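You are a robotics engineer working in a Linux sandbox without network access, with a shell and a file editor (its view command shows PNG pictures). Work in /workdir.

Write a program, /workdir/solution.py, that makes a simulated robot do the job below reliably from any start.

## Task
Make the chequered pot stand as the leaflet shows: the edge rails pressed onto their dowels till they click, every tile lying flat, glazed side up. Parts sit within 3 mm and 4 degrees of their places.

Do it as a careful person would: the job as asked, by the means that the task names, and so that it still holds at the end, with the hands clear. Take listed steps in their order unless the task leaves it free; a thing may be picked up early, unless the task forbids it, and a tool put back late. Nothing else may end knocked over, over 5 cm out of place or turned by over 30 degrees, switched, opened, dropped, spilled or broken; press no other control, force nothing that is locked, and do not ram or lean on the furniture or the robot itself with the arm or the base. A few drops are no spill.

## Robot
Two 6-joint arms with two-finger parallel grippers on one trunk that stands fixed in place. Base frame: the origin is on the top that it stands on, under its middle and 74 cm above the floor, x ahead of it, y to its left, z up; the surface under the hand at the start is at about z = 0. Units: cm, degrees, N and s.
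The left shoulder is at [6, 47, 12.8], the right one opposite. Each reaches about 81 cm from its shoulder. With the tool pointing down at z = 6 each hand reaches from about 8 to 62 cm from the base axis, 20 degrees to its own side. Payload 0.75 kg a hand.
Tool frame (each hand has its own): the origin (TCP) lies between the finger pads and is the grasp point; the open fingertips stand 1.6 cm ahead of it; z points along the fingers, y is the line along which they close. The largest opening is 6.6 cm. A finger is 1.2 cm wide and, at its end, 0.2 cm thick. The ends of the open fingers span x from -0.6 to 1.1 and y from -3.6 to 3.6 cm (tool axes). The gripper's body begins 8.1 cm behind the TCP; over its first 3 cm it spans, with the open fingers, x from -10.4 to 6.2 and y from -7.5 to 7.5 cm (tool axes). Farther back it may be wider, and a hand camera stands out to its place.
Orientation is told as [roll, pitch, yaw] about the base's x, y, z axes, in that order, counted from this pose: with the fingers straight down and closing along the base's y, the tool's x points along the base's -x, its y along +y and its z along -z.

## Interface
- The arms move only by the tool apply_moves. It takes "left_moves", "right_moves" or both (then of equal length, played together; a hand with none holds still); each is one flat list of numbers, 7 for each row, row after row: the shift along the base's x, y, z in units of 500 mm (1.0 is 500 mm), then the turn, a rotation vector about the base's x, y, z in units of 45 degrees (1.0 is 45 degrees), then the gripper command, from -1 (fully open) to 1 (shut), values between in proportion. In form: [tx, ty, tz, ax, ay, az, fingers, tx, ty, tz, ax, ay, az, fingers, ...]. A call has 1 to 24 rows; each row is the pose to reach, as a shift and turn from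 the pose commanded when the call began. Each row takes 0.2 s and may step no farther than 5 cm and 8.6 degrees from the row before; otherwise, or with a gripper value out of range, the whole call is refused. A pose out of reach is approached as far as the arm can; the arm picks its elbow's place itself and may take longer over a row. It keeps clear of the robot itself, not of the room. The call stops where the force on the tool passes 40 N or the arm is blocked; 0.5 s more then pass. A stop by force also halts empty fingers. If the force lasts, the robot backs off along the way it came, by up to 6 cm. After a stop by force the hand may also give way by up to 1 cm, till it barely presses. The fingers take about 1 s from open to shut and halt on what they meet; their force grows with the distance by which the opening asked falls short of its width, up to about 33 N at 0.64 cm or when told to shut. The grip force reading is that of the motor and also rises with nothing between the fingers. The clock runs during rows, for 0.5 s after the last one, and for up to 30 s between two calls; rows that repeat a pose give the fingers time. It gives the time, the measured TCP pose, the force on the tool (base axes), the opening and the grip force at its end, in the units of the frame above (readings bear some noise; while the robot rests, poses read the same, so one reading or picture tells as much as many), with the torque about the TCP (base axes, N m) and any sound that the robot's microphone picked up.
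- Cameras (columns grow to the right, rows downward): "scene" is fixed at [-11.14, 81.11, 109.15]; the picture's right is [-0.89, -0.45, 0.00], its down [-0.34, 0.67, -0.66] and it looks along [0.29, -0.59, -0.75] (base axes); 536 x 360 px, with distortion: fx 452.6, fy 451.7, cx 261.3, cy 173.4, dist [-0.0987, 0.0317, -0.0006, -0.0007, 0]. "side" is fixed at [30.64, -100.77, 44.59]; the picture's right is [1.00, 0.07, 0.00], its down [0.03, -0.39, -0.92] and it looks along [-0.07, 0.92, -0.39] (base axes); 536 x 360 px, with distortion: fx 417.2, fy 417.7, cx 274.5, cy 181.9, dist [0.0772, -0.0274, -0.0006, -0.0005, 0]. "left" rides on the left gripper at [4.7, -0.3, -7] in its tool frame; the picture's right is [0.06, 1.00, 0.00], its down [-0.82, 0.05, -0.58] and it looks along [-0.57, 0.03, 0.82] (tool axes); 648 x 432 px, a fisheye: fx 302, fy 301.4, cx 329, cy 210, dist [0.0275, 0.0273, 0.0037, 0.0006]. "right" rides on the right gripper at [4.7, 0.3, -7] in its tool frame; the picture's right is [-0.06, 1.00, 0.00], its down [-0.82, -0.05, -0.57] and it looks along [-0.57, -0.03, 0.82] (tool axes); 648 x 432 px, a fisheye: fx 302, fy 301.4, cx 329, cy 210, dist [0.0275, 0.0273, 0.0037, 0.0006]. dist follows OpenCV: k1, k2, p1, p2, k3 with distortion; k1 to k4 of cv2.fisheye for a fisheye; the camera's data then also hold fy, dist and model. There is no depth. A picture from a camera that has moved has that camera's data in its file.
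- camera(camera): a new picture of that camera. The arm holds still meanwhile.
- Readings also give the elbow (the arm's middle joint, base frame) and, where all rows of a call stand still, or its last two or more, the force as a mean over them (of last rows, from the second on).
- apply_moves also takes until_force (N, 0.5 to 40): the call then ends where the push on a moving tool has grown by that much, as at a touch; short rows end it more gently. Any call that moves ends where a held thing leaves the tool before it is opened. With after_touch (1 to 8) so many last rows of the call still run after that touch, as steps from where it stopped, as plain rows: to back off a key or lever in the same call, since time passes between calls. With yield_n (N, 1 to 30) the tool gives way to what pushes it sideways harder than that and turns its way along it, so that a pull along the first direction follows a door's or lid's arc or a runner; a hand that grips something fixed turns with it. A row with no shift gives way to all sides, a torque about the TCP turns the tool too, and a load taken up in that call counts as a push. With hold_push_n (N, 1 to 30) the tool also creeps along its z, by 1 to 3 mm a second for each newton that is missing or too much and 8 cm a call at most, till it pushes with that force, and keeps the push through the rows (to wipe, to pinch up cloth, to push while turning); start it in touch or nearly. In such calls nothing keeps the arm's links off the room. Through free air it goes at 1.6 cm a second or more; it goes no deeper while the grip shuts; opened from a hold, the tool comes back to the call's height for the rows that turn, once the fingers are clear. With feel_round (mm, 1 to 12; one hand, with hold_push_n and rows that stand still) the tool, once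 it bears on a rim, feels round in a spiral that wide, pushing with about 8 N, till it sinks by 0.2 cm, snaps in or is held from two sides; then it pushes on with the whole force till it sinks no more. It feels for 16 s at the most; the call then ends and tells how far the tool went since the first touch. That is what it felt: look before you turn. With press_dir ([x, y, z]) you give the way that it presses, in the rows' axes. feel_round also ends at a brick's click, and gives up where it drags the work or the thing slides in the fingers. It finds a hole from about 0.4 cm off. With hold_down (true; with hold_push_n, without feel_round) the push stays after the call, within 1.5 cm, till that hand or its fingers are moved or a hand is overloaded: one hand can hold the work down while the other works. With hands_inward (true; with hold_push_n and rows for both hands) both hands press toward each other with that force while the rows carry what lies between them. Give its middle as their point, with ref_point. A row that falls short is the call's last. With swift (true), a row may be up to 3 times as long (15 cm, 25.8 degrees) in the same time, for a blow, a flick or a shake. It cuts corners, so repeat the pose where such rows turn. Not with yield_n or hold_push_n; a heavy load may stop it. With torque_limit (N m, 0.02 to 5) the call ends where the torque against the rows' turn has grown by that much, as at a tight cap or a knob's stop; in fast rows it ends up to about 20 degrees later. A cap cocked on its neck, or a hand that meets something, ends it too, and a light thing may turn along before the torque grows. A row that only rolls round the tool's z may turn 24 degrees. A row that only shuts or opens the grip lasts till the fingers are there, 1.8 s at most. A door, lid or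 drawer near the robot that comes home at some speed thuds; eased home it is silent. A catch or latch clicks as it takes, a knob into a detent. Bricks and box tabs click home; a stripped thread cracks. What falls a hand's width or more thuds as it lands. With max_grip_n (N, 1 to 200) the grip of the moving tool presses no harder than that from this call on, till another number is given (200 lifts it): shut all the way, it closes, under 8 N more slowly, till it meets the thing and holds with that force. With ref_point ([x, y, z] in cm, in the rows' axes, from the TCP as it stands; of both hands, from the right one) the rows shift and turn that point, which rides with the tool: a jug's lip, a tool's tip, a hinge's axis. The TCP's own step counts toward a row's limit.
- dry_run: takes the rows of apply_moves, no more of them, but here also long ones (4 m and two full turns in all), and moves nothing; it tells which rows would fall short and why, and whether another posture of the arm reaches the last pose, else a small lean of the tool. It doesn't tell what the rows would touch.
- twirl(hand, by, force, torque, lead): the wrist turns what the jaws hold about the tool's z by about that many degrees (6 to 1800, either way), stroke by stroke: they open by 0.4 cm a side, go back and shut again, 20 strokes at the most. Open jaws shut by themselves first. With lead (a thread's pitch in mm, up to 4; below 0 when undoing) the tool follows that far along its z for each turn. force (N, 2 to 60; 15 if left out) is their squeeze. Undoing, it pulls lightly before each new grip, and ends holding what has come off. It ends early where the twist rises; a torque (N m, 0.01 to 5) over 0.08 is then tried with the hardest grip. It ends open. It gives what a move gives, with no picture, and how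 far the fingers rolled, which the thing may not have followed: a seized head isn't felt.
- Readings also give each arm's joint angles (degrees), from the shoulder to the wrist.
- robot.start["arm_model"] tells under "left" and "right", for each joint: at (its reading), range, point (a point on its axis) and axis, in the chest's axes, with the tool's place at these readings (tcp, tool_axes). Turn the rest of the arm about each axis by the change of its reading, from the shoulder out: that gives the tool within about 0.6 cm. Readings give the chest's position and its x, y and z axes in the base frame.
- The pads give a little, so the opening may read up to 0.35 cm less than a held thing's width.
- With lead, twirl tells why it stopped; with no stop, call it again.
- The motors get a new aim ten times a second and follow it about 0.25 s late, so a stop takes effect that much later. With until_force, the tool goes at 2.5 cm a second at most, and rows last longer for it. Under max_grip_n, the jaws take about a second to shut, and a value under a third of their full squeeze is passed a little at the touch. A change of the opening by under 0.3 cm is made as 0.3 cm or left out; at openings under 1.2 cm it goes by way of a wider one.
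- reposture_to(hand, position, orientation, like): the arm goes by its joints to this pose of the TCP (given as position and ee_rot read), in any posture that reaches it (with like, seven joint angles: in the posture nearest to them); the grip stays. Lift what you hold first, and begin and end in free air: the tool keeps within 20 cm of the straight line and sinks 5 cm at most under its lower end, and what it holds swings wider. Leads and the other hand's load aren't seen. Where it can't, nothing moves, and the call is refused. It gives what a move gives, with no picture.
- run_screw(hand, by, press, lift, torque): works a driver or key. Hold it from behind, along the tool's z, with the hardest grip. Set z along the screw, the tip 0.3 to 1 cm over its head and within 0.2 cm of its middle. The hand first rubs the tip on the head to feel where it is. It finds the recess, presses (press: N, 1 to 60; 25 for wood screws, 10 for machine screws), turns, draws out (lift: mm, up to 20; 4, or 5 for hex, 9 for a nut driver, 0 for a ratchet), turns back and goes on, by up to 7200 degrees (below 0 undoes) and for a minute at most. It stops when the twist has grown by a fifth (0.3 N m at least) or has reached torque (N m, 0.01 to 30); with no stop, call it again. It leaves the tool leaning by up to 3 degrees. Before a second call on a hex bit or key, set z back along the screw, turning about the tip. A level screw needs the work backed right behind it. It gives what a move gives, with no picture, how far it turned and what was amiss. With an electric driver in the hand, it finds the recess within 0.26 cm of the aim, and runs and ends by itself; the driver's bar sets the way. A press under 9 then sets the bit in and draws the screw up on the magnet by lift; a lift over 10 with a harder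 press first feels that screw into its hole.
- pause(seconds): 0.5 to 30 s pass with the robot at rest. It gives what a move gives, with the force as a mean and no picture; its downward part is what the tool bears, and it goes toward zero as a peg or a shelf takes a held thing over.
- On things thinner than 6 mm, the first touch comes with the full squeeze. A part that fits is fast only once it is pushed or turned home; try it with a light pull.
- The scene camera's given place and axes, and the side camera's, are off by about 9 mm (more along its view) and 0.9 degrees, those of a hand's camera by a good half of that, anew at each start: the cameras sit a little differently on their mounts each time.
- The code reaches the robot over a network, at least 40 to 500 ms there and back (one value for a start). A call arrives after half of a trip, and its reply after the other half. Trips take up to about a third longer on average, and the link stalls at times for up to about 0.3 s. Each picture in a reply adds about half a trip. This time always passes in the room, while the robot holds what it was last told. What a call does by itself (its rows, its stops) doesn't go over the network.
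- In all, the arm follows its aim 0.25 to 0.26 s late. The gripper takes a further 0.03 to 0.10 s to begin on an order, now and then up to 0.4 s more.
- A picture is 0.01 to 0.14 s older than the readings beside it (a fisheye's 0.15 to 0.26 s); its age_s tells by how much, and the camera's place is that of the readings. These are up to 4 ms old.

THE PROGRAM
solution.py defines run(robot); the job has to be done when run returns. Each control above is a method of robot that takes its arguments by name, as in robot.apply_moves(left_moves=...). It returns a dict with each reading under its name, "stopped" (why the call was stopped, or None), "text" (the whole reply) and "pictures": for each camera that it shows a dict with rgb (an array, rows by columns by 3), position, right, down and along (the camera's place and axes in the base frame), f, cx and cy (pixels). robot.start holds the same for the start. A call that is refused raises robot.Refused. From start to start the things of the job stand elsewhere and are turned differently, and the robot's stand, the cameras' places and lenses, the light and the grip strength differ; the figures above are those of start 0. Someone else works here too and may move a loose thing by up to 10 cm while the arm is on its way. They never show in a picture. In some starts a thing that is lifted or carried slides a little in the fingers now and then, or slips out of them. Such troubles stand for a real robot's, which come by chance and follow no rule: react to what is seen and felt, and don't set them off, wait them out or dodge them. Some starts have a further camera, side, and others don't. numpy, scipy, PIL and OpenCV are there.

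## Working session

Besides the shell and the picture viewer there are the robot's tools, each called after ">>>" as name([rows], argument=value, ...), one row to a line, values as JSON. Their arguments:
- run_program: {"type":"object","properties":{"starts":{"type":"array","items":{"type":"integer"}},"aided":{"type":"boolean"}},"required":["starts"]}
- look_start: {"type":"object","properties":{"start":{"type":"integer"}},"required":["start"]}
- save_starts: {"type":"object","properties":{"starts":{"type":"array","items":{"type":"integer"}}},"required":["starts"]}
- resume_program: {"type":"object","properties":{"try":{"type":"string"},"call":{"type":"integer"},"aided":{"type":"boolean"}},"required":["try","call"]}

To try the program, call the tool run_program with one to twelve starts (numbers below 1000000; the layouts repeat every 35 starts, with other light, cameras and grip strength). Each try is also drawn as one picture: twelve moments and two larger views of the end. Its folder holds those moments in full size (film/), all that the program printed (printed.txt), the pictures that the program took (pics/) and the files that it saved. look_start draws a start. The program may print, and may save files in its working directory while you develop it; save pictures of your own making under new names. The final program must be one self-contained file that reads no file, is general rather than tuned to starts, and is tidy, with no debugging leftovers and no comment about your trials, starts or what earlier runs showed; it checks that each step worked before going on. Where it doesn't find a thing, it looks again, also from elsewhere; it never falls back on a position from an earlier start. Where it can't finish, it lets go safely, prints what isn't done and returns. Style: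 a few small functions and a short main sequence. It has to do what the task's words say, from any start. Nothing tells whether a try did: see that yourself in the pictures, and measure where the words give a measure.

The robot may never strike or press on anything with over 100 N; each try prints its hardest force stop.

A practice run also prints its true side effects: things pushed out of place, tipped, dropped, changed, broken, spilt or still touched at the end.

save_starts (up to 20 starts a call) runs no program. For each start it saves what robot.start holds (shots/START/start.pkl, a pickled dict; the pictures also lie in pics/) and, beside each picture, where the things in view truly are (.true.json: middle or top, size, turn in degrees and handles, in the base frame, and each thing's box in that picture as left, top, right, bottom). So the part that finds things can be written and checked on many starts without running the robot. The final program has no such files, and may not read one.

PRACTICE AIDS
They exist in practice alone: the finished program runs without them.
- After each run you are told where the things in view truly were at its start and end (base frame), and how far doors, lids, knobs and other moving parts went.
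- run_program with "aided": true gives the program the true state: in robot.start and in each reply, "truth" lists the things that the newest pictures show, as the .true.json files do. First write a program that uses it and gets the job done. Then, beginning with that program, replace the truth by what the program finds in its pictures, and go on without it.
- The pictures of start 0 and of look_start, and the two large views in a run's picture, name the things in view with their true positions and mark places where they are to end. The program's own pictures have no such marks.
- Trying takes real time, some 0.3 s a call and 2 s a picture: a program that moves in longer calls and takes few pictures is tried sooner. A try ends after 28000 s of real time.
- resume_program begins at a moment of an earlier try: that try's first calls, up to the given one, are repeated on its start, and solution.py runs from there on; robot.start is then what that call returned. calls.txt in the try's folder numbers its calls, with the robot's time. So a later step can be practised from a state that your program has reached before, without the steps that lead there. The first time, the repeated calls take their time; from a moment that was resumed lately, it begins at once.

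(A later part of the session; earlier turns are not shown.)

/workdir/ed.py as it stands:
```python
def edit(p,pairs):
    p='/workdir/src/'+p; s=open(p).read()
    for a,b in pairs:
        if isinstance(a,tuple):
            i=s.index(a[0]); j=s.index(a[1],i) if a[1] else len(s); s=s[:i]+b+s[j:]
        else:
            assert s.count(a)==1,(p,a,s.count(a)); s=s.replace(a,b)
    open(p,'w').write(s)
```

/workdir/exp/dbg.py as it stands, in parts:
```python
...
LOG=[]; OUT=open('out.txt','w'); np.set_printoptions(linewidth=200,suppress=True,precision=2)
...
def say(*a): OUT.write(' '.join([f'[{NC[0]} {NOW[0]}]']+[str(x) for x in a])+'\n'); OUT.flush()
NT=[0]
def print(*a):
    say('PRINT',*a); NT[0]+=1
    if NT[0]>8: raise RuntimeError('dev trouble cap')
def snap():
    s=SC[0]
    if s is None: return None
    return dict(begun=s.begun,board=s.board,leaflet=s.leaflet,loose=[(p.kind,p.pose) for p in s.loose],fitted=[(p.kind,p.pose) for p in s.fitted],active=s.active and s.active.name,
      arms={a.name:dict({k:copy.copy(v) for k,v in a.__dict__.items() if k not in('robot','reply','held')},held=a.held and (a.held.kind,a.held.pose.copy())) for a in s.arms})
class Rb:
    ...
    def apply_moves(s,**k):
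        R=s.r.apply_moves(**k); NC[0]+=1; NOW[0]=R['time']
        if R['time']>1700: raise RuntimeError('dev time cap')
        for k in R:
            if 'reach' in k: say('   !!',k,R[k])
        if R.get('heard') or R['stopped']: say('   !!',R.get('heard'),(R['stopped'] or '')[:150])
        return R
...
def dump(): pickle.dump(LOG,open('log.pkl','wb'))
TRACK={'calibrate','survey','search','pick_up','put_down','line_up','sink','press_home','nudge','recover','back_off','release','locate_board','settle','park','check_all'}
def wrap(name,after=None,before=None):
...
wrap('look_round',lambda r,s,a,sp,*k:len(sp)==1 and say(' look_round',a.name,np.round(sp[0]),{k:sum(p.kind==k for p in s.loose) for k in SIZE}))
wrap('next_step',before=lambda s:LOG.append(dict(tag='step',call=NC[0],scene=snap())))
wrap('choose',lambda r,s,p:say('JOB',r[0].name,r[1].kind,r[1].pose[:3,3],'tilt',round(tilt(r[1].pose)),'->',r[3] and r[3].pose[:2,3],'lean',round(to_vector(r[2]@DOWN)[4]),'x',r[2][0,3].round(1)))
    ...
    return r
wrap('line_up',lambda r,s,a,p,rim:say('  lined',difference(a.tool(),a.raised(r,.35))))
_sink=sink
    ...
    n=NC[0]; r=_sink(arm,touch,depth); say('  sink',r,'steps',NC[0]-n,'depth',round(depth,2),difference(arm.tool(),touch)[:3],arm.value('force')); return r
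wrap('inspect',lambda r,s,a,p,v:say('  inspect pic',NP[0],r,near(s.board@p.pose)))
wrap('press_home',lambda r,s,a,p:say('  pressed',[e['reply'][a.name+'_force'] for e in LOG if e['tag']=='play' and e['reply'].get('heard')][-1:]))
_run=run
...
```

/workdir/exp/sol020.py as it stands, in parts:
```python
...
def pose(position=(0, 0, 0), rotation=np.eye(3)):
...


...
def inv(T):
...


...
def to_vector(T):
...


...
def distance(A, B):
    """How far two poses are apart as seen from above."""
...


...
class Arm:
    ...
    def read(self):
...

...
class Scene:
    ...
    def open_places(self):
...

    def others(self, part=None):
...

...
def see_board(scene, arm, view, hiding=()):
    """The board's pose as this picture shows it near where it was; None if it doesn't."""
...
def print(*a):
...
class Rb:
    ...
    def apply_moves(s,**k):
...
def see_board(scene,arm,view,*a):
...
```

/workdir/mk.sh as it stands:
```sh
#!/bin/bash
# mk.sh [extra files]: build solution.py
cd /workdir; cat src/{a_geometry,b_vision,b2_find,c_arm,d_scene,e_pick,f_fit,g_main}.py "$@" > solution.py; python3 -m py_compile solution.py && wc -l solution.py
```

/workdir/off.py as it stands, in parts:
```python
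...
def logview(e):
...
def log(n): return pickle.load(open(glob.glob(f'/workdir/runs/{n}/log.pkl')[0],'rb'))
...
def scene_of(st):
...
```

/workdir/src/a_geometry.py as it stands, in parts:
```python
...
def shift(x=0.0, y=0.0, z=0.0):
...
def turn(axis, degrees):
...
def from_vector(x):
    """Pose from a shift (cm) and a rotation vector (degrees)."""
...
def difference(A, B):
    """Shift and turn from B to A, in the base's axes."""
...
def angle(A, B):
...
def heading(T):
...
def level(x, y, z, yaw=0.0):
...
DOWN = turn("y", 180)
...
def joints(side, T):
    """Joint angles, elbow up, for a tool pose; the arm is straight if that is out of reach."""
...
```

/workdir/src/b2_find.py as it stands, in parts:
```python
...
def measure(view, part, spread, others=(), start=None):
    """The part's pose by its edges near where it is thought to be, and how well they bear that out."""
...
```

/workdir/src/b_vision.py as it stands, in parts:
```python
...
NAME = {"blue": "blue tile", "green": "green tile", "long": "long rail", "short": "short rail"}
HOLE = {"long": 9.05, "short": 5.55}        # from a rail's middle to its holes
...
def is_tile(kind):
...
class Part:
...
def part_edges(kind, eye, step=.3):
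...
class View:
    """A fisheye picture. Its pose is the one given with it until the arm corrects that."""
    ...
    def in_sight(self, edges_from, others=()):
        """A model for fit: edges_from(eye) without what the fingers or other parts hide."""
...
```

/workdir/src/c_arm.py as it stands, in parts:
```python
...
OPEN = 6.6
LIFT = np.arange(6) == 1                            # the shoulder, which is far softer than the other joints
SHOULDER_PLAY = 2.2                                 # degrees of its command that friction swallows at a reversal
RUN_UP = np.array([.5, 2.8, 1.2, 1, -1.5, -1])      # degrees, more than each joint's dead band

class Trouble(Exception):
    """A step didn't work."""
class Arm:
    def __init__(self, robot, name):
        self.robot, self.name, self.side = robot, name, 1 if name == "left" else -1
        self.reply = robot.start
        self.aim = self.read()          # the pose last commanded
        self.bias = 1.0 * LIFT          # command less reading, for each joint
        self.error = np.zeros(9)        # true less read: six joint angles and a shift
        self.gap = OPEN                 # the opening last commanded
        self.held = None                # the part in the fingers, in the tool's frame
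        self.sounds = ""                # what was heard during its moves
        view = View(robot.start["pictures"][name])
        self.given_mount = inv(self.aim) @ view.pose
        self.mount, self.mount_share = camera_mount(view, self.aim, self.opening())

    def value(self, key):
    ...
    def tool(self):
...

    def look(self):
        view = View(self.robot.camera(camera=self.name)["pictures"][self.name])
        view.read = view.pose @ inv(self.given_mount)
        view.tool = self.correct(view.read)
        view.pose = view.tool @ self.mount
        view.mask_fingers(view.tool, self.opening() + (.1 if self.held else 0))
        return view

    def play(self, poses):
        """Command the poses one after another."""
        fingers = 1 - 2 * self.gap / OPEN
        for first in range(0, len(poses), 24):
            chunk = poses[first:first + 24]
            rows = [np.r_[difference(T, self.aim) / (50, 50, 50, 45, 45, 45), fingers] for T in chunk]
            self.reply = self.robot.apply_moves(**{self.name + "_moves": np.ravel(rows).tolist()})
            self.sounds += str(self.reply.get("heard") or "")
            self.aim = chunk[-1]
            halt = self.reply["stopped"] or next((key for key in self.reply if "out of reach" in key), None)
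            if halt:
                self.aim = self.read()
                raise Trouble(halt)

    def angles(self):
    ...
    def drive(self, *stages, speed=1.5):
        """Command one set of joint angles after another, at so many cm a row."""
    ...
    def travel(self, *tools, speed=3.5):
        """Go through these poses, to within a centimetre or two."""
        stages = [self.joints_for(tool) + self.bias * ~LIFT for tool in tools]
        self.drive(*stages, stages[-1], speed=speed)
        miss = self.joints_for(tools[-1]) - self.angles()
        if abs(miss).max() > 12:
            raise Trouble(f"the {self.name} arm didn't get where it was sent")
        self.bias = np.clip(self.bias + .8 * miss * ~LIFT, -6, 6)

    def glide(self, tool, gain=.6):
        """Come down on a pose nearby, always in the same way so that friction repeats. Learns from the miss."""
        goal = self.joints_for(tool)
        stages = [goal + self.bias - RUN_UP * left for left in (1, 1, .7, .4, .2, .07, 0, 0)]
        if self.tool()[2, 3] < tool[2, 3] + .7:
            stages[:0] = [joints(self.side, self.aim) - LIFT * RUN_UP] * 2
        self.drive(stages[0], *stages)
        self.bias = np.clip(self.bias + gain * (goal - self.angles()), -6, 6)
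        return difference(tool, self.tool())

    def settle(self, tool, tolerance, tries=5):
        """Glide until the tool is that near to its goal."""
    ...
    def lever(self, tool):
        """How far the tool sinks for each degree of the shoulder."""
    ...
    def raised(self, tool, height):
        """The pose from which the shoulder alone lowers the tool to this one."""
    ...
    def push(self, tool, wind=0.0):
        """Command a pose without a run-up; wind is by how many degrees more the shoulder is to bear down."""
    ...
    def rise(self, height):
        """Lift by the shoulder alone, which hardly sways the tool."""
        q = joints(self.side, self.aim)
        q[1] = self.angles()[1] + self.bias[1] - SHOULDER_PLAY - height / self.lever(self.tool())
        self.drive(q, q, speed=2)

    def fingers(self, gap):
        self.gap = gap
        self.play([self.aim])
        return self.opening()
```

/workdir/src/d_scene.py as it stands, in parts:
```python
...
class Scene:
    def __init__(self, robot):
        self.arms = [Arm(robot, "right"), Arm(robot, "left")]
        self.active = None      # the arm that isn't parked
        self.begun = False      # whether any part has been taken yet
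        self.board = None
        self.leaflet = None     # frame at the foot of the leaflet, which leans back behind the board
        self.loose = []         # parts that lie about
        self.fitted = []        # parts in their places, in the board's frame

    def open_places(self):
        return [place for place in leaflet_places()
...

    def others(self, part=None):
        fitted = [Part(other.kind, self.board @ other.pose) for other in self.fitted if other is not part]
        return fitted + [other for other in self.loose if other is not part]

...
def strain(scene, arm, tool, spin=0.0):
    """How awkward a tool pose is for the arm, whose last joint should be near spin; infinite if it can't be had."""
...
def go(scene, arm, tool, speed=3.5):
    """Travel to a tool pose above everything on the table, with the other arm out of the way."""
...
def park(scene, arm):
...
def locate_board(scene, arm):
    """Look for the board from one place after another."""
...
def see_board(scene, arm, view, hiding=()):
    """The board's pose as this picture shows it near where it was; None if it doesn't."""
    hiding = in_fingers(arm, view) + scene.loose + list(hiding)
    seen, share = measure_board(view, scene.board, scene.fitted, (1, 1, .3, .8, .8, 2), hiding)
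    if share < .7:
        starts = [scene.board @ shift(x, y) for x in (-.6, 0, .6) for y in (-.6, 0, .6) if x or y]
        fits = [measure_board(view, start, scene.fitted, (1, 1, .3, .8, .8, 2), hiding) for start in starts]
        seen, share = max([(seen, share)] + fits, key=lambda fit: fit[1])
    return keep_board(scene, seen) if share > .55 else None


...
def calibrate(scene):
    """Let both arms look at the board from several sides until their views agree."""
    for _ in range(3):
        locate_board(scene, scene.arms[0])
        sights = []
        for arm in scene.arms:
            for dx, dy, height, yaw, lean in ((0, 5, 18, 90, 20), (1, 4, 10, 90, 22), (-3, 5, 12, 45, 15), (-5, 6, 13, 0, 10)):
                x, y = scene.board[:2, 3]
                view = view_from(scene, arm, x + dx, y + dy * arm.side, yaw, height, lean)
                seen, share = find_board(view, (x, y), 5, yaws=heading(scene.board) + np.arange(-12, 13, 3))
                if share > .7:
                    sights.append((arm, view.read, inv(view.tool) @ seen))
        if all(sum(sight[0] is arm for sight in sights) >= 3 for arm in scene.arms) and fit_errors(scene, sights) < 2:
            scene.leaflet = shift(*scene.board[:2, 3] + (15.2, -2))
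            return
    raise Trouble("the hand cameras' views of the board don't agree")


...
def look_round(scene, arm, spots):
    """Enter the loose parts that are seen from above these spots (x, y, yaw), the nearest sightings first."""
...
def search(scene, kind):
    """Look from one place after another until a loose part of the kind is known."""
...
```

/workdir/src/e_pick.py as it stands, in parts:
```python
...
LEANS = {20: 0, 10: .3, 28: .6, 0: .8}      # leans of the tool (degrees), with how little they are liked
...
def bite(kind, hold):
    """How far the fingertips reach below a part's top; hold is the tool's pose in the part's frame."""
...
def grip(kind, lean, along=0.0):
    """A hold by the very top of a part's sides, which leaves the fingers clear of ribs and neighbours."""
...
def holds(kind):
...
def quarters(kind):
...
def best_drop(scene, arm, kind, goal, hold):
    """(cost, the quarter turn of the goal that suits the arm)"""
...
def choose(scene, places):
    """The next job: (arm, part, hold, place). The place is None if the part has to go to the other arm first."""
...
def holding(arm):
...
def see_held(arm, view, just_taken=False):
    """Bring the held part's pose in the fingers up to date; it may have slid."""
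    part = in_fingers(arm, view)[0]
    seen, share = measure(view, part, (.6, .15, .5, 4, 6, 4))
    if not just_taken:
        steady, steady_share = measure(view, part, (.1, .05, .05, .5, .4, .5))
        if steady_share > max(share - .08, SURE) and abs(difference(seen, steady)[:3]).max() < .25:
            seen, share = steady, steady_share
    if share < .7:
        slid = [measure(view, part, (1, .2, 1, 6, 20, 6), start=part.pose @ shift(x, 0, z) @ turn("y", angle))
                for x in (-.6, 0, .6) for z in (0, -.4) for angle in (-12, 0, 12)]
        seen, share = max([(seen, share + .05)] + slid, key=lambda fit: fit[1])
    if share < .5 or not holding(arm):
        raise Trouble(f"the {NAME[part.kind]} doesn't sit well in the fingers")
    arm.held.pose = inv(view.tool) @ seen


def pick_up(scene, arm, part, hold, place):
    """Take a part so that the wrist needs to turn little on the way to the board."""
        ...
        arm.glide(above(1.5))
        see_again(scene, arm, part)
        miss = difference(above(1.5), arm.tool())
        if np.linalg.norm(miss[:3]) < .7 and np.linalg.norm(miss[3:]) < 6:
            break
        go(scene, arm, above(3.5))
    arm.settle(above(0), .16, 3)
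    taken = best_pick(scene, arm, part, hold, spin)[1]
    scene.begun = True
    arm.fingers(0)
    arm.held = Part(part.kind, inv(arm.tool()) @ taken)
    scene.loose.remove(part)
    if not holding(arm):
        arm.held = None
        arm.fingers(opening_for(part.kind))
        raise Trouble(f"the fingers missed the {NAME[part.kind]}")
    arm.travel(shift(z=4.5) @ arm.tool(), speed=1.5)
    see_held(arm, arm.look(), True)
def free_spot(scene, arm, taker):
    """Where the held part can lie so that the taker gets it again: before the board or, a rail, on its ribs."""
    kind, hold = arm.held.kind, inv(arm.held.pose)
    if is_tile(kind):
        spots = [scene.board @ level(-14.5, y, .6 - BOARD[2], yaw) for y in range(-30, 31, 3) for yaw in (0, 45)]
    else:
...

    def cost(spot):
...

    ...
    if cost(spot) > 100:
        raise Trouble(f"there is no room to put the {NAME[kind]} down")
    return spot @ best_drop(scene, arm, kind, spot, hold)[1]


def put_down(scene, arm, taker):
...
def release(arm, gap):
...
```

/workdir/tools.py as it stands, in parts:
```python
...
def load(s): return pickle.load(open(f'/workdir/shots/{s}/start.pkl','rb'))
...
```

```bash
cd /workdir; cat > /tmp/d.py <<'E'
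exec(open('/workdir/off.py').read())
for run in sys.argv[1:]:
  for e in log(run):
    if e['tag']!='pic' or not e['where'].endswith('back_off'): continue
    sc=scene_of(e['scene']); v=logview(e); arm=sc.active
    op=[p for p in sc.open_places()]
    place=min(op,key=lambda p:distance(sc.board@p.pose,v.tool))
    if not is_tile(place.kind): continue
    board=see_board(sc,arm,v,[Part(place.kind,sc.board@place.pose)])
    part=Part(place.kind,board@place.pose)
    T,s=measure(v,part,(.5,.5,.3,5,5,5),sc.others(place))
    T2,s2=measure(v,part,(.5,.5,.002,.03,.03,5),sc.others(place))
    t=min(e['truth'],key=lambda t:np.linalg.norm(part.pose[:3,3]-t['centre']))
    print(run[-1],e['k'],place.kind[0],round(s,2),to_vector(inv(part.pose)@T),round(s2,2),to_vector(inv(part.pose)@T2)[[0,1,5]],t['centre'][2],t['tilt'])
E
python3 /tmp/d.py 020_start0 020_start2 020_start4
```

```text
0 31 b 0.43 [ 0.08  0.01 -0.01 -0.4  -0.32 -0.13] 0.43 [ 0.09  0.   -0.03] 3.5 0
0 104 b 0.9 [ 0.07 -0.08 -0.13  0.16  1.29 -0.13] 0.78 [ 0.01 -0.07 -0.19] 3.4 0
0 112 b 0.98 [0.09 0.04 0.22 0.2  0.15 0.01] 0.77 [0.02 0.02 0.96] 3.4 0
0 118 b 0.93 [-0.04 -0.11 -0.07  0.13 -1.07 -0.04] 0.88 [-0.03 -0.11 -0.13] 3.4 0
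0 124 b 0.95 [-0.06  0.03  0.14 -0.93 -1.29  0.13] 0.75 [-0.1   0.03 -0.07] 3.4 0
0 130 b 0.95 [-0.   -0.02  0.14 -0.14  0.86 -0.15] 0.88 [ 0.02 -0.01 -0.06] 3.4 0
0 140 b 0.97 [-0.25  0.19 -0.07 -3.29  3.51  0.26] 0.93 [-0.24  0.08  0.15] 3.6 5
0 141 b 1.0 [-0.05 -0.01 -0.03 -1.87 -0.29 -0.09] 1.0 [-0.04 -0.02 -0.24] 3.4 0
0 147 g 0.87 [-0.05 -0.02  0.03 -0.86 -0.25  0.23] 0.87 [-0.04 -0.02 -0.29] 3.4 0
0 153 g 0.93 [-0.05  0.05  0.13 -0.85  0.25  0.51] 0.87 [-0.08  0.06  0.15] 3.4 0
0 159 g 0.82 [-0.03 -0.01 -0.09 -0.98  0.62  0.42] 0.88 [-0.01  0.02 -0.06] 3.4 0
0 165 g 0.97 [ 0.05 -0.   -0.05 -0.51 -1.52  0.24] 0.97 [0.05 0.   0.09] 3.4 0
0 171 g 0.98 [-0.06 -0.01  0.04 -0.31  0.82  0.48] 0.93 [-0.06 -0.    0.33] 3.4 0
0 177 g 0.93 [0.03 0.02 0.08 0.33 1.1  0.22] 0.92 [0.01 0.01 0.72] 3.4 0
2 55 b 0.92 [-0.01 -0.05  0.03 -0.11  1.38 -0.14] 0.9 [ 0.   -0.05 -0.04] 3.4 0
2 61 b 0.98 [ 0.03  0.02  0.35  0.34 -0.06 -0.07] 0.53 [-0.05  0.07  0.03] 3.4 0
2 62 b 0.93 [-0.02 -0.05  0.06 -0.97 -4.16  0.44] 0.87 [-0.04 -0.06  0.16] 3.4 0
2 63 b 0.85 [-0.02 -0.04 -0.   -0.41 -0.71  0.19] 0.85 [-0.03 -0.04  0.09] 3.4 0
2 69 b 0.97 [-0.01 -0.07 -0.03 -0.5  -1.38  0.3 ] 0.93 [-0.01 -0.07  0.22] 3.4 0
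2 75 b 0.75 [-0.12  0.09  0.06 -0.13  0.93 -0.13] 0.77 [-0.12  0.09 -0.08] 3.4 0
2 81 b 0.78 [-0.06 -0.05  0.05 -0.6   2.73 -0.33] 0.82 [-0.06 -0.06 -0.13] 3.4 0
2 87 b 0.83 [-0.07  0.06  0.03 -0.62 -0.07 -0.18] 0.83 [-0.07  0.06 -0.16] 3.4 0
2 94 g 0.93 [-0.05 -0.    0.15 -0.39 -0.03 -0.02] 0.83 [-0.08  0.02  0.01] 3.4 0
2 100 g 0.95 [-0.03  0.    0.11 -1.22  0.04  0.11] 0.97 [-0.04  0.01  0.08] 3.4 0
2 106 g 0.9 [-0.02  0.04  0.03  0.37  0.05  0.03] 0.9 [-0.02  0.04  0.02] 3.4 0
2 112 g 1.0 [ 0.04  0.06 -0.08 -0.41 -0.35 -0.22] 1.0 [ 0.02  0.06 -0.05] 3.4 0
2 118 g 0.92 [-0.09  0.02  0.08  1.06  0.68  0.55] 0.77 [-0.07  0.03  0.01] 3.4 0
2 124 g 0.93 [ 0.01 -0.06 -0.1  -0.39  1.84  0.28] 0.9 [ 0.02 -0.05  0.33] 3.4 0
4 52 b 0.93 [ 0.08 -0.03 -0.13 -2.9   1.28 -0.54] 0.78 [ 0.05 -0.01  0.07] 3.4 0
4 53 b 0.87 [ 0.04 -0.04 -0.12 -0.67 -0.34  0.02] 0.87 [ 0.02 -0.02  0.09] 3.4 0
4 59 b 0.97 [-0.11 -0.01  0.29  0.23 -1.84 -0.08] 0.6 [-0.14 -0.05 -0.11] 3.4 0
4 60 b 0.75 [ 0.02 -0.05  0.06  0.49  0.68  0.2 ] 0.72 [ 0.03 -0.06  0.1 ] 3.4 0
4 66 b 0.97 [ 0.07 -0.11 -0.14 -0.38 -0.27 -0.21] 0.93 [ 0.04 -0.08 -0.34] 3.4 0
4 72 b 0.92 [ 0.03  0.07  0.23 -2.57  0.04 -0.11] 0.68 [0.06 0.12 0.12] 3.4 0
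4 78 b 0.82 [ 0.    0.09  0.05 -0.1   0.4   0.08] 0.8 [0.13 0.09 0.13] 3.4 0
4 89 b 0.8 [-0.07 -0.05  0.11  0.9   1.32 -0.36] 0.93 [-0.06 -0.08 -0.24] 3.4 0
4 95 g 0.92 [-0.01  0.05  0.01  0.04 -2.29  0.33] 0.92 [0.01 0.05 0.21] 3.4 0
4 101 g 0.88 [ 0.01  0.03 -0.02 -0.44  1.11  0.19] 0.87 [0.02 0.03 0.11] 3.4 0
4 108 g 0.8 [-0.02 -0.   -0.03  0.37  0.76  0.08] 0.8 [-0.02 -0.    0.18] 3.4 0
4 114 g 0.86 [-0.14  0.04  0.07 -0.03  0.    0.19] 0.93 [-0.14  0.05  0.35] 3.4 0
4 120 g 0.92 [ 0.02  0.03 -0.1  -0.97  1.23 -0.6 ] 0.85 [ 0.01  0.04 -0.29] 3.4 0
4 126 g 1.0 [ 0.03 -0.18 -0.32  0.11  0.98 -0.25] 0.65 [ 0.09 -0.13 -0.1 ] 3.4 0
```

```bash
cd /workdir; cp -r src /tmp/src_before; python3 - <<'E'
from ed import edit
edit('c_arm.py',[
('''RUN_UP = ''','''BIAS_RANGE = ((-2, -1.5, -5, -5, -6, -5), (2, 2.6, 5, 5, 4, 5))     # degrees; beyond that something is in the way
RUN_UP = '''),
('''        self.sounds = ""                # what was heard during its moves
''','''        self.clicks = 0                 # snaps heard, less the pops of rails coming off
'''),
(('    def look(self):','        view.read'),'''    def call(self, control, **arguments):
        try:
            reply = control(**arguments)
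        except self.robot.Refused as refusal:
            raise Trouble(refusal)
        heard = str(reply.get("heard"))
        self.clicks += heard.count("snap") - heard.count("pop")
        return reply

    def look(self):
        view = View(self.call(self.robot.camera, camera=self.name)["pictures"][self.name])
'''),
('''            self.reply = self.robot.apply_moves(**{self.name + "_moves": np.ravel(rows).tolist()})
            self.sounds += str(self.reply.get("heard") or "")
''','''            self.reply = self.call(self.robot.apply_moves, **{self.name + "_moves": np.ravel(rows).tolist()})
'''),
('np.clip(self.bias + .8 * miss * ~LIFT, -6, 6)','np.clip(self.bias + .8 * miss * ~LIFT, *BIAS_RANGE)'),
('np.clip(self.bias + gain * (goal - self.angles()), -6, 6)','np.clip(self.bias + gain * (goal - self.angles()), *BIAS_RANGE)'),
(('        q = joints(self.side, self.aim)\n        q[1] = self.angles()','    def fingers'),'''        q, lever = joints(self.side, self.aim), self.lever(self.tool())
        goal = self.angles()[1] - height / lever
        q[1] = goal + self.bias[1] - SHOULDER_PLAY
        for _ in range(3):
            self.drive(q, q, speed=2)
            short = self.angles()[1] - goal
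            if height < 0 or short * lever < height / 3:
                return
            q[1] -= short

'''),
])
edit('d_scene.py',[
('''        self.fitted = []        # parts in their places, in the board's frame
''','''        self.fitted = []        # parts in their places, in the board's frame
        self.unchecked = []     # tiles among them that are to be looked at once more
'''),
('''    def others(self''','''    def rails(self):
        return [part for part in self.fitted if not is_tile(part.kind)]

    def clicks(self):
        return sum(arm.clicks for arm in self.arms)

    def others(self'''),
('''    """Let both arms look at the board from several sides until their views agree."""
    for _ in range(3):
''','''    """Let both arms look at the board from several sides until their views agree."""
    for arm in scene.arms:
        park(scene, arm)
    for _ in range(3):
'''),
])
edit('e_pick.py',[
(('    seen, share = measure(view, part, (.6, .15, .5, 4, 6, 4))','    if share < .7:'),'''    play = np.array((0, .15, 0, 4, 0, 4) if just_taken else (0, .004, 0, .7, 0, .7))    # where the pads bear on it
    seen, share = measure(view, part, play + (.6, 0, .5, 0, 6, 0))
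    if not just_taken:
        unmoved = view.share(part.pose, view.in_sight(lambda eye: part_edges(part.kind, eye))(part.pose))
        if unmoved > share - .05:
            seen = part.pose
'''),
('measure(view, part, (1, .2, 1, 6, 20, 6), start','measure(view, part, 1.5 * play + (1, 0, 1, 0, 20, 0), start'),
('''    scene.begun = True
''','''    scene.begun, arm.origin = True, taken
'''),
('''        raise Trouble(f"there is no room to put the {NAME[kind]} down")
''','''        return arm.origin
'''),
('''    """Where the held part can lie so that the taker gets it again: before the board or, a rail, on its ribs."""''',
 '''    """Where the held part can lie so that the taker gets it again: before the board or, a rail, on its ribs.
    If there is no room, where it came from."""'''),
])
edit('c_arm.py',[('''        self.clicks = 0 ''','''        self.origin = None              # where that part was taken
        self.clicks = 0 ''')])
E
cat > src/f_fit.py <<'E'


# ---------------------------------------------------------------- fitting a part

DOWEL, RIDGE = 1.05, .5     # heights over the board that a rail and a tile have to pass
FEEL = [(0, 0), (1, 0), (-1, 0), (0, 1), (0, -1), (1, 1), (-1, -1), (-1, 1), (1, -1)]


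def line_up(scene, arm, place, rim, twist=0.0):
    """Steer the held part over its place by sight. Returns the tool's pose with the part level with the rim."""
    cost, quarter = best_drop(scene, arm, place.kind, scene.board @ place.pose, inv(arm.held.pose))
    if cost == np.inf:
        raise Trouble(f"the {NAME[place.kind]} can't be fitted as it is held")

    def above(board, height):
        return board @ shift(z=height) @ place.pose @ quarter @ turn("z", twist) @ inv(arm.held.pose)

    board, height = scene.board, 4.5
    for _ in range(7):
        if height > 3:
            go(scene, arm, above(board, height), 2.5)
        else:
            arm.glide(above(board, height + .8), .9)
            arm.glide(above(board, height))
        view, aimed = arm.look(), above(board, height)
        see_held(arm, view)
        board = see_board(scene, arm, view)
        if board is None:
            board, height = locate_board(scene, arm), 4.5
        elif distance(above(board, height), aimed) < (1.5 if height > 3 else .5):
            if height < 3:
                ready = arm.raised(above(board, rim), .35)
                arm.settle(ready, .07 if is_tile(place.kind) else .06, 6)
                if abs(difference(ready, arm.tool())[2]) < .3:
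                    return above(board, rim)
            height = 1.8
    raise Trouble(f"the {NAME[place.kind]} can't be lined up")


def sink(arm, touch, depth):
    """Lower the tool below its pose at the rim. While the part is caught there, slide it about under a light load."""
    drift, wind = np.zeros(3), 0.0
    for spot in FEEL:
        for _ in range(3):
            arm.push(pose(drift) @ arm.raised(touch, -depth), wind)
            miss = difference(touch, arm.tool())[:3]
            if miss[2] > .6 * depth or arm.value("force")[2] > 22:
                return miss[2] > .6 * depth
            wind = min(wind + .15, max(.9 - depth, 0))
            miss = (miss + (touch @ DOWN)[:3, :2] @ spot * .15) * (1, 1, 0)
            size = np.linalg.norm(miss)
            drift += miss * np.clip(1.3 * size, .1, .25) / size
            if size < .06:
                break
    return False


def inspect(scene, place, view):
    """A part's pose from its place, as a shift and turn; None if it isn't seen there."""
    board = see_board(scene, scene.active, view, [Part(place.kind, scene.board @ place.pose)])
    if board is None:
        return None
    part = Part(place.kind, board @ place.pose)
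    spread = (.5, .5, .3, 5, 5, 5) if is_tile(place.kind) else (.5, .5, .3, 1, 3, 2)
    seen, share = measure(view, part, spread, scene.others(place))
    return to_vector(inv(part.pose) @ seen) if share > .5 else None


def back_off(arm):
    arm.gap = OPEN
    arm.travel(shift(z=3.5) @ arm.tool(), speed=1.5)
    return arm.look()


def handiest(scene, part, turned=False):
    """The arm that best lays its fingertips on a part's top, and its pose there; turned asks for another side."""
    options = []
    for arm in scene.arms:
        for lean, cost in LEANS.items():
            hold = grip(part.kind, lean)
            for touch in (part.pose @ Q @ shift(z=bite(part.kind, hold)) @ hold for Q in quarters(part.kind)):
                swing = angle(touch, arm.tool())
                change = swing / 60 + 8 * (turned and swing < 45) if arm is scene.active else 6
                options.append((cost + change + strain(scene, arm, touch), arm, touch))
    cost, arm, touch = min(options, key=lambda option: option[0])
    if cost == np.inf:
        raise Trouble(f"no arm reaches the {NAME[part.kind]}")
    return arm, touch


def look_at(scene, place, turned=False):
    arm, touch = handiest(scene, Part(place.kind, scene.board @ place.pose), turned)
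    arm.gap = OPEN
    go(scene, arm, shift(z=5) @ touch)
    return arm.look()


def fingertips_on(scene, part):
    """Bring shut fingertips just over the part's top. Returns the arm and its pose where they touch it."""
    arm, touch = handiest(scene, part)
    arm.gap = 0
    go(scene, arm, shift(z=4) @ touch)
    arm.glide(shift(z=1.4) @ touch, .9)
    arm.settle(arm.raised(touch, .4), .15, 3)
    return arm, touch


def press(scene, rail, along):
    """Press a rail with the fingertips, harder and harder, until it clicks or the force is spent."""
    clicks = scene.clicks()
    arm, touch = fingertips_on(scene, Part(rail.kind, scene.board @ rail.pose @ shift(along * HOLE[rail.kind], 0, .2)))
    for wind in np.arange(.8, 14, .6):
        arm.push(touch, wind)
        if scene.clicks() > clicks or arm.value("force")[2] > 32 or np.linalg.norm(arm.value("force")) > 35:
            break
    arm.rise(2.5)


def press_home(scene):
    """Press the newest rail, and then the others, until there have been as many clicks as there are rails."""
    rails = scene.rails()[::-1]
    spots = [(rail, along) for along in (0, .6, -.6) for rail in rails]
    for count, (rail, along) in enumerate(sorted(spots, key=lambda spot: spot[0] is not rails[0])):
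        if scene.clicks() >= len(rails):
            return
        if count and see_board(scene, scene.active, back_off(scene.active)) is None:
            locate_board(scene, scene.active)
        press(scene, rail, along)


def fit_rail(scene, arm, place):
    for twist in (0, .7, -.7):
        if sink(arm, line_up(scene, arm, place, DOWEL, twist), .7):
            break
        arm.rise(1.5)
    else:
        raise Trouble(f"the {NAME[place.kind]} doesn't go onto its dowels")
    arm.push(arm.tool())
    release(arm, 2.6)
    off = inspect(scene, place, back_off(arm))
    if off is None:
        off = inspect(scene, place, look_at(scene, place, True))
    on_dowels = off is not None and abs(off[0]) < .4 and abs(off[1]) < .25 and off[2] < .85 and abs(off[4:]).max() < 2
    if not on_dowels and scene.clicks() <= len(scene.rails()):
        raise Trouble(f"the {NAME[place.kind]} isn't on its dowels")
    scene.fitted.append(place)
    press_home(scene)


def lies_flat(off, slack):
    return np.hypot(*off[:2]) < .2 * slack and off[2] < .3 * slack and np.hypot(*off[3:5]) < 3 * slack and abs(off[5]) < 3


def nudge(scene, place, off):
    """Draw a tile that rides on a rib down into its pocket, with the fingertips on its glaze."""
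    tile = scene.board @ place.pose @ from_vector(off)
    arm, touch = fingertips_on(scene, Part(place.kind, level(*tile[:3, 3], heading(tile))))
    arm.push(touch, .6)
    way = ((scene.board @ place.pose - tile)[:3, 3] + tile[:3, 2]) * (1, 1, 0)
    goal = pose(way * (1 + .08 / (np.linalg.norm(way) + .01))) @ arm.tool()
    drift = np.zeros(3)
    for _ in range(4):
        drift += difference(goal, arm.tool())[:3] * (1, 1, 0)
        arm.push(pose(drift) @ touch, .8)
    arm.rise(2.5)


def bed_tile(scene, place, view):
    """See that a tile lies in its pocket, and help it in if it doesn't."""
    for slack in (1, 1.1, 1.2, 1.3, 1.4, 1.5):
        off = inspect(scene, place, view)
        if off is None:
            view = look_at(scene, place, True)
        elif lies_flat(off, slack):
            scene.fitted.append(place)
            return
        elif np.hypot(*off[:2]) < 1.5:
            nudge(scene, place, off)
            view = back_off(scene.active)
        else:
            break
    raise Trouble(f"the {NAME[place.kind]} doesn't lie in its pocket")


def lay_tile(scene, arm, place):
    touch = line_up(scene, arm, place, RIDGE)
    sink(arm, touch, RIDGE - np.clip(bite(place.kind, inv(arm.held.pose)) - .42, .17, .38))
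    release(arm, 4.95)
    bed_tile(scene, place, back_off(arm))
    scene.unchecked.append(place)
E
cat > src/g_main.py <<'E'


# ---------------------------------------------------------------- the job

def nearly_in(scene, part, place):
    off = inv(scene.board @ place.pose) @ part.pose
    return part.kind == place.kind and np.linalg.norm(off[:3, 3]) < 1 and abs((heading(off) + 45) % 90 - 45) < 8


def fit_next(scene):
    """Bring a part of the kind whose turn it is to its place, or on its way there."""
    kind = scene.open_places()[0].kind
    places = [place for place in scene.open_places() if place.kind == kind]
    search(scene, kind)
    for part, place in itertools.product(scene.loose, places):
        if is_tile(kind) and nearly_in(scene, part, place):
            scene.loose.remove(part)
            bed_tile(scene, place, look_at(scene, place))
            scene.unchecked.append(place)
            return
    arm, part, hold, place = choose(scene, places)
    pick_up(scene, arm, part, hold, place)
    if place is None:
        put_down(scene, arm, scene.arms[arm is scene.arms[0]])
    elif is_tile(kind):
        lay_tile(scene, arm, place)
    else:
        fit_rail(scene, arm, place)


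def check_next(scene):
    """Look once more at the nearest tile that has been laid."""
    place = min(scene.unchecked, key=lambda place: distance(scene.board @ place.pose, scene.active.tool()))
    view = look_at(scene, place)
    scene.unchecked.remove(place)
    scene.fitted.remove(place)
    bed_tile(scene, place, view)


def assemble(scene):
    """One step of the work. True while there is more to do."""
    if scene.open_places():
        fit_next(scene)
    elif scene.unchecked:
        check_next(scene)
    else:
        press_home(scene)
        return False
    return True


def free_hand(scene):
    """Lift the working hand clear, and lay down what it still holds."""
    arm = scene.active
    if arm.held and not holding(arm):
        arm.held = None
    arm.rise(2)
    if arm.held:
        put_down(scene, arm, arm)
    arm.gap = OPEN


def recover(scene):
    """Free the hand and see what has become of the board and of things near the hand."""
    arm = scene.active
    spot = arm.tool()[:2, 3]
    free_hand(scene)
    if scene.leaflet is not None:
        if distance(arm.tool(), scene.board) < 25:
            locate_board(scene, arm)
        look_round(scene, arm, [(*spot, 45)])


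def persist(scene, step):
    """Repeat a step while it has more to do, and after setbacks unless there are too many in a row."""
    setbacks = 0
    for _ in range(70):
        try:
            if setbacks:
                recover(scene)
            if not step(scene):
                return
            setbacks = 0
        except Trouble as trouble:
            print(f"Setback: {trouble}.")
            setbacks += 1
            if setbacks > 7:
                break
    raise Trouble("the work doesn't get on")


def withdraw(scene):
    if scene.active:
        free_hand(scene)
        park(scene, scene.active)


def report(scene):
    missing = [NAME[place.kind] for place in scene.open_places()]
    faults = [f"{missing.count(name)} x {name} not fitted" for name in NAME.values() if name in missing]
    if scene.clicks() < len(scene.rails()):
        faults.append(f"{len(scene.rails()) - scene.clicks()} x rail not clicked home")
    print("Not done: " + ", ".join(faults) + "." if faults else "All rails have clicked and all tiles lie flat.")


def run(robot):
    scene = Scene(robot)
    for steps in ((calibrate, survey, assemble), (withdraw,)):
        try:
            for step in steps:
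                persist(scene, step)
        except Trouble as trouble:
            print(f"Giving up: {trouble}.")
    report(scene)
E
sed -i '1s/^import cv2/import itertools\n\nimport cv2/' src/a_geometry.py; head -8 src/a_geometry.py
```

```text
import itertools

import cv2
import numpy as np
from scipy.optimize import least_squares, linear_sum_assignment
from scipy.spatial.transform import Rotation

# ---------------------------------------------------------------- poses (4 x 4, cm)
```

```bash
cd /workdir; python3 - <<'E'
from ed import edit
edit('e_pick.py',[("    play = np.array((0, .15, 0, 4, 0, 4) if just_taken else (0, .004, 0, .7, 0, .7))    # where the pads bear on it","    give = np.array((0, .15, 0, 4, 0, 4) if just_taken else (0, .004, 0, .7, 0, .7))    # against the pads"),
("measure(view, part, play + ","measure(view, part, give + "),("1.5 * play + ","1.5 * give + ")])
s=open('exp/dbg.py').read()
s=s.replace("wrap('next_step',before","wrap('assemble',before")
s=s.replace("lambda r,s,a,p,rim:say('  lined'","lambda r,s,a,p,rim,*k:say('  lined'")
s=s.replace("wrap('inspect',lambda r,s,a,p,v:","wrap('inspect',lambda r,s,p,v:")
s=s.replace("""wrap('press_home',lambda r,s,a,p:say('  pressed',[e['reply'][a.name+'_force'] for e in LOG if e['tag']=='play' and e['reply'].get('heard')][-1:]))""","""wrap('press',lambda r,s,p,al:say('  pressed',al,s.clicks(),[e['reply'][s.active.name+'_force'] for e in LOG if e['tag']=='play' and e['where'].endswith('press') and e['n']==s.active.name][-2]))
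wrap('nudge',lambda r,s,p,o:say('  NUDGED'))""")
s=s.replace("'press_home','nudge'","'press','nudge'").replace("'check_all'","'check_next','look_at'")
s=s.replace("if NT[0]>8:","if NT[0]>10:").replace("R['time']>1700","R['time']>2000")
s=s.replace("return dict(begun=s.begun,","return dict(begun=s.begun,unchecked=len(s.unchecked),")
open('exp/dbg.py','w').write(s)
E
./mk.sh exp/dbg.py; python3 -m pyflakes solution.py 2>/dev/null | head
```

```text
1490 solution.py
```

>>> run_program(starts=[1,3,5], aided=true)

```text
start 1: the program crashed; ended at 1075 s after 562 calls; force stops 0; side effects: none; picture: runs/021_start1/film.png
truly, at the start (base frame, cm): blue tile middle [10.5, 20.4, 0.6], turned -115.0 degrees; green tile middle [32.5, 41.5, 1.8], turned -86.0 degrees; blue tile middle [22.1, -7.7, 1.8], turned -76.0 degrees; green tile middle [16.8, -34.6, 1.3], turned -108.0 degrees; blue tile middle [32.8, 32.5, 1.8], turned 11.0 degrees; green tile middle [43.9, -40.8, 1.5], turned -1.0 degrees; blue tile middle [32.5, -27.5, 1.8], turned -87.0 degrees; green tile middle [20.4, 8.0, 1.8], turned -72.0 degrees; blue tile middle [32.5, 25.5, 1.8], turned -91.0 degrees; green tile middle [32.5, -19.5, 1.8], turned -92.0 degrees; blue tile middle [22.3, -26.7, 1.8], turned 62.0 degrees; green tile middle [22.1, 45.1, 1.8], turned 88.0 degrees; long edge rail middle [41.5, 32.8, 1.8], turned -90.0 degrees; long edge rail middle [47.0, 32.8, 1.8], turned -90.0 degrees; short edge rail middle [41.5, -27.0, 1.8], turned 0.0 degrees; short edge rail middle [47.0, -27.0, 1.8], turned 0.0 degrees
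truly, at the end (base frame, cm): blue tile middle [36.7, 7.5, 3.4], turned -89.0 degrees; green tile middle [36.6, 12.7, 3.4], turned -89.0 degrees; blue tile middle [36.9, -2.9, 3.4], turned -89.0 degrees; green tile middle [31.6, -3.0, 3.4], turned -89.0 degrees; blue tile middle [31.4, 12.6, 3.4], turned 1.0 degrees; green tile middle [36.7, 2.3, 3.4], turned 91.0 degrees; blue tile middle [31.6, 2.2, 3.4], turned 1.0 degrees; green tile middle [31.5, 7.5, 3.4], turned -89.0 degrees; blue tile middle [41.9, 12.8, 3.4], turned -89.0 degrees; green tile middle [42.0, -2.8, 3.4], turned -90.0 degrees; blue tile middle [42.0, 2.4, 3.4], turned 1.0 degrees; green tile middle [22.1, 45.1, 1.8], turned 88.0 degrees; long edge rail middle [45.6, 5.0, 3.4], turned -89.0 degrees; long edge rail middle [27.8, 4.8, 3.4], turned -89.0 degrees; short edge rail middle [36.6, 16.4, 3.4], turned -89.0 degrees; short edge rail middle [36.9, -6.6, 3.4], turned 91.0 degrees
Traceback (most recent call last):
  File "solution.py", line 1488, in run
    try: _run(Rb(robot))
         ~~~~^^^^^^^^^^^
  File "solution.py", line 1405, in run
    report(scene)
    ~~~~~~^^^^^^^
  File "solution.py", line 1394, in report
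    print("Not done: " + ", ".join(faults) + "." if faults else "All rails have clicked and all tiles lie flat.")
    ~~~~~^^^^^^^^^^^^^^^^^^^^^^^^^^^^^^^^^^^^^^^^^^^^^^^^^^^^^^^^^^^^^^^^^^^^^^^^^^^^^^^^^^^^^^^^^^^^^^^^^^^^^^^^
  File "solution.py", line 1416, in print
    if NT[0]>10: raise RuntimeError('dev trouble cap')
                 ^^^^^^^^^^^^^^^^^^^^^^^^^^^^^^^^^^^^^
RuntimeError: dev trouble cap

start 3: the program ran to its end; ended at 1160 s after 631 calls; force stops 0; side effects: none; picture: runs/021_start3/film.png
truly, at the start (base frame, cm): blue tile middle [20.5, 23.0, 1.8], turned 122.0 degrees; green tile middle [32.5, 31.5, 1.8], turned -86.0 degrees; blue tile middle [11.7, 1.0, 0.6], turned 115.0 degrees; green tile middle [20.9, -28.9, 1.8], turned -78.0 degrees; blue tile middle [32.5, 23.5, 1.8], turned -87.0 degrees; green tile middle [34.5, -49.8, 1.8], turned -132.0 degrees; blue tile middle [33.7, -42.3, 1.8], turned 83.0 degrees; green tile middle [12.2, 9.8, 0.6], turned 165.0 degrees; blue tile middle [36.1, 16.4, 1.8], turned -86.0 degrees; green tile middle [32.5, -29.5, 1.8], turned -92.0 degrees; blue tile middle [23.7, -46.8, 1.8], turned -31.0 degrees; green tile middle [19.9, 34.4, 1.8], turned -89.0 degrees; long edge rail middle [41.5, 22.8, 1.8], turned -90.0 degrees; long edge rail middle [47.0, 22.8, 1.8], turned -90.0 degrees; short edge rail middle [41.5, -37.0, 1.8], turned 0.0 degrees; short edge rail middle [47.0, -37.0, 1.8], turned 0.0 degrees
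truly, at the end (base frame, cm): blue tile middle [31.6, 3.1, 3.4], turned 90.0 degrees; green tile middle [36.9, 3.1, 3.4], turned -180.0 degrees; blue tile middle [42.0, -7.3, 3.4], turned 0.0 degrees; green tile middle [36.8, -7.4, 3.4], turned -90.0 degrees; blue tile middle [36.8, -2.1, 3.4], turned -90.0 degrees; green tile middle [42.1, -12.6, 3.4], turned -90.0 degrees; blue tile middle [36.9, -12.6, 3.4], turned 90.0 degrees; green tile middle [31.6, -2.2, 3.4], turned -180.0 degrees; blue tile middle [42.1, 3.0, 3.4], turned -90.0 degrees; green tile middle [31.7, -12.6, 3.4], turned -90.0 degrees; blue tile middle [31.7, -7.4, 3.4], turned 0.0 degrees; green tile middle [42.0, -2.1, 3.4], turned 0.0 degrees; long edge rail middle [45.7, -4.7, 3.4], turned -90.0 degrees; long edge rail middle [27.9, -4.8, 3.4], turned -90.0 degrees; short edge rail middle [36.8, 6.7, 3.4], turned 90.0 degrees; short edge rail middle [36.9, -16.3, 3.4], turned 90.0 degrees

start 5: the program crashed; ended at 1066 s after 506 calls; force stops 0; side effects: none; picture: runs/021_start5/film.png
truly, at the start (base frame, cm): blue tile middle [18.6, 29.6, 1.7], turned 137.0 degrees; green tile middle [33.2, 37.2, 1.5], turned -26.0 degrees; blue tile middle [21.6, -25.7, 1.8], turned -162.0 degrees; green tile middle [22.2, -42.3, 1.8], turned 35.0 degrees; blue tile middle [35.6, 29.1, 1.8], turned -165.0 degrees; green tile middle [34.2, -49.9, 1.8], turned -78.0 degrees; blue tile middle [35.4, -38.2, 1.8], turned 41.0 degrees; green tile middle [21.7, -0.7, 1.8], turned -7.0 degrees; blue tile middle [31.0, 13.4, 1.8], turned 86.0 degrees; green tile middle [33.8, -27.4, 1.8], turned -74.0 degrees; blue tile middle [10.4, -25.7, 0.6], turned 62.0 degrees; green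 tile middle [20.2, 8.1, 1.8], turned 65.0 degrees; long edge rail middle [41.5, 22.8, 1.8], turned -90.0 degrees; long edge rail middle [47.0, 22.8, 1.8], turned -90.0 degrees; short edge rail middle [41.5, -37.0, 1.8], turned 0.0 degrees; short edge rail middle [47.0, -37.0, 1.8], turned 0.0 degrees
truly, at the end (base frame, cm): blue tile middle [41.8, 3.0, 3.4], turned -90.0 degrees; green tile middle [33.2, 37.2, 1.5], turned -25.0 degrees; blue tile middle [36.7, -12.7, 3.4], turned -180.0 degrees; green tile middle [22.2, -42.3, 1.8], turned 35.0 degrees; blue tile middle [36.7, -2.2, 3.4], turned -180.0 degrees; green tile middle [31.6, -12.6, 3.4], turned 0.0 degrees; blue tile middle [42.0, -7.4, 3.4], turned 90.0 degrees; green tile middle [41.9, -12.6, 3.4], turned 0.0 degrees; blue tile middle [31.4, 3.0, 3.4], turned 90.0 degrees; green tile middle [36.7, -7.5, 3.4], turned -90.0 degrees; blue tile middle [31.5, -7.4, 3.4], turned 0.0 degrees; green tile middle [20.2, 8.1, 1.8], turned 65.0 degrees; long edge rail middle [45.6, -4.8, 3.4], turned -90.0 degrees; long edge rail middle [27.8, -4.9, 3.4], turned -90.0 degrees; short edge rail middle [36.7, 6.7, 3.4], turned 90.0 degrees; short edge rail middle [36.7, -16.3, 3.4], turned 90.0 degrees
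Traceback (most recent call last):
  File "solution.py", line 1488, in run
    try: _run(Rb(robot))
         ~~~~^^^^^^^^^^^
  File "solution.py", line 1405, in run
    report(scene)
    ~~~~~~^^^^^^^
  File "solution.py", line 1394, in report
    print("Not done: " + ", ".join(faults) + "." if faults else "All rails have clicked and all tiles lie flat.")
    ~~~~~^^^^^^^^^^^^^^^^^^^^^^^^^^^^^^^^^^^^^^^^^^^^^^^^^^^^^^^^^^^^^^^^^^^^^^^^^^^^^^^^^^^^^^^^^^^^^^^^^^^^^^^^
  File "solution.py", line 1416, in print
    if NT[0]>10: raise RuntimeError('dev trouble cap')
                 ^^^^^^^^^^^^^^^^^^^^^^^^^^^^^^^^^^^^^
RuntimeError: dev trouble cap
```

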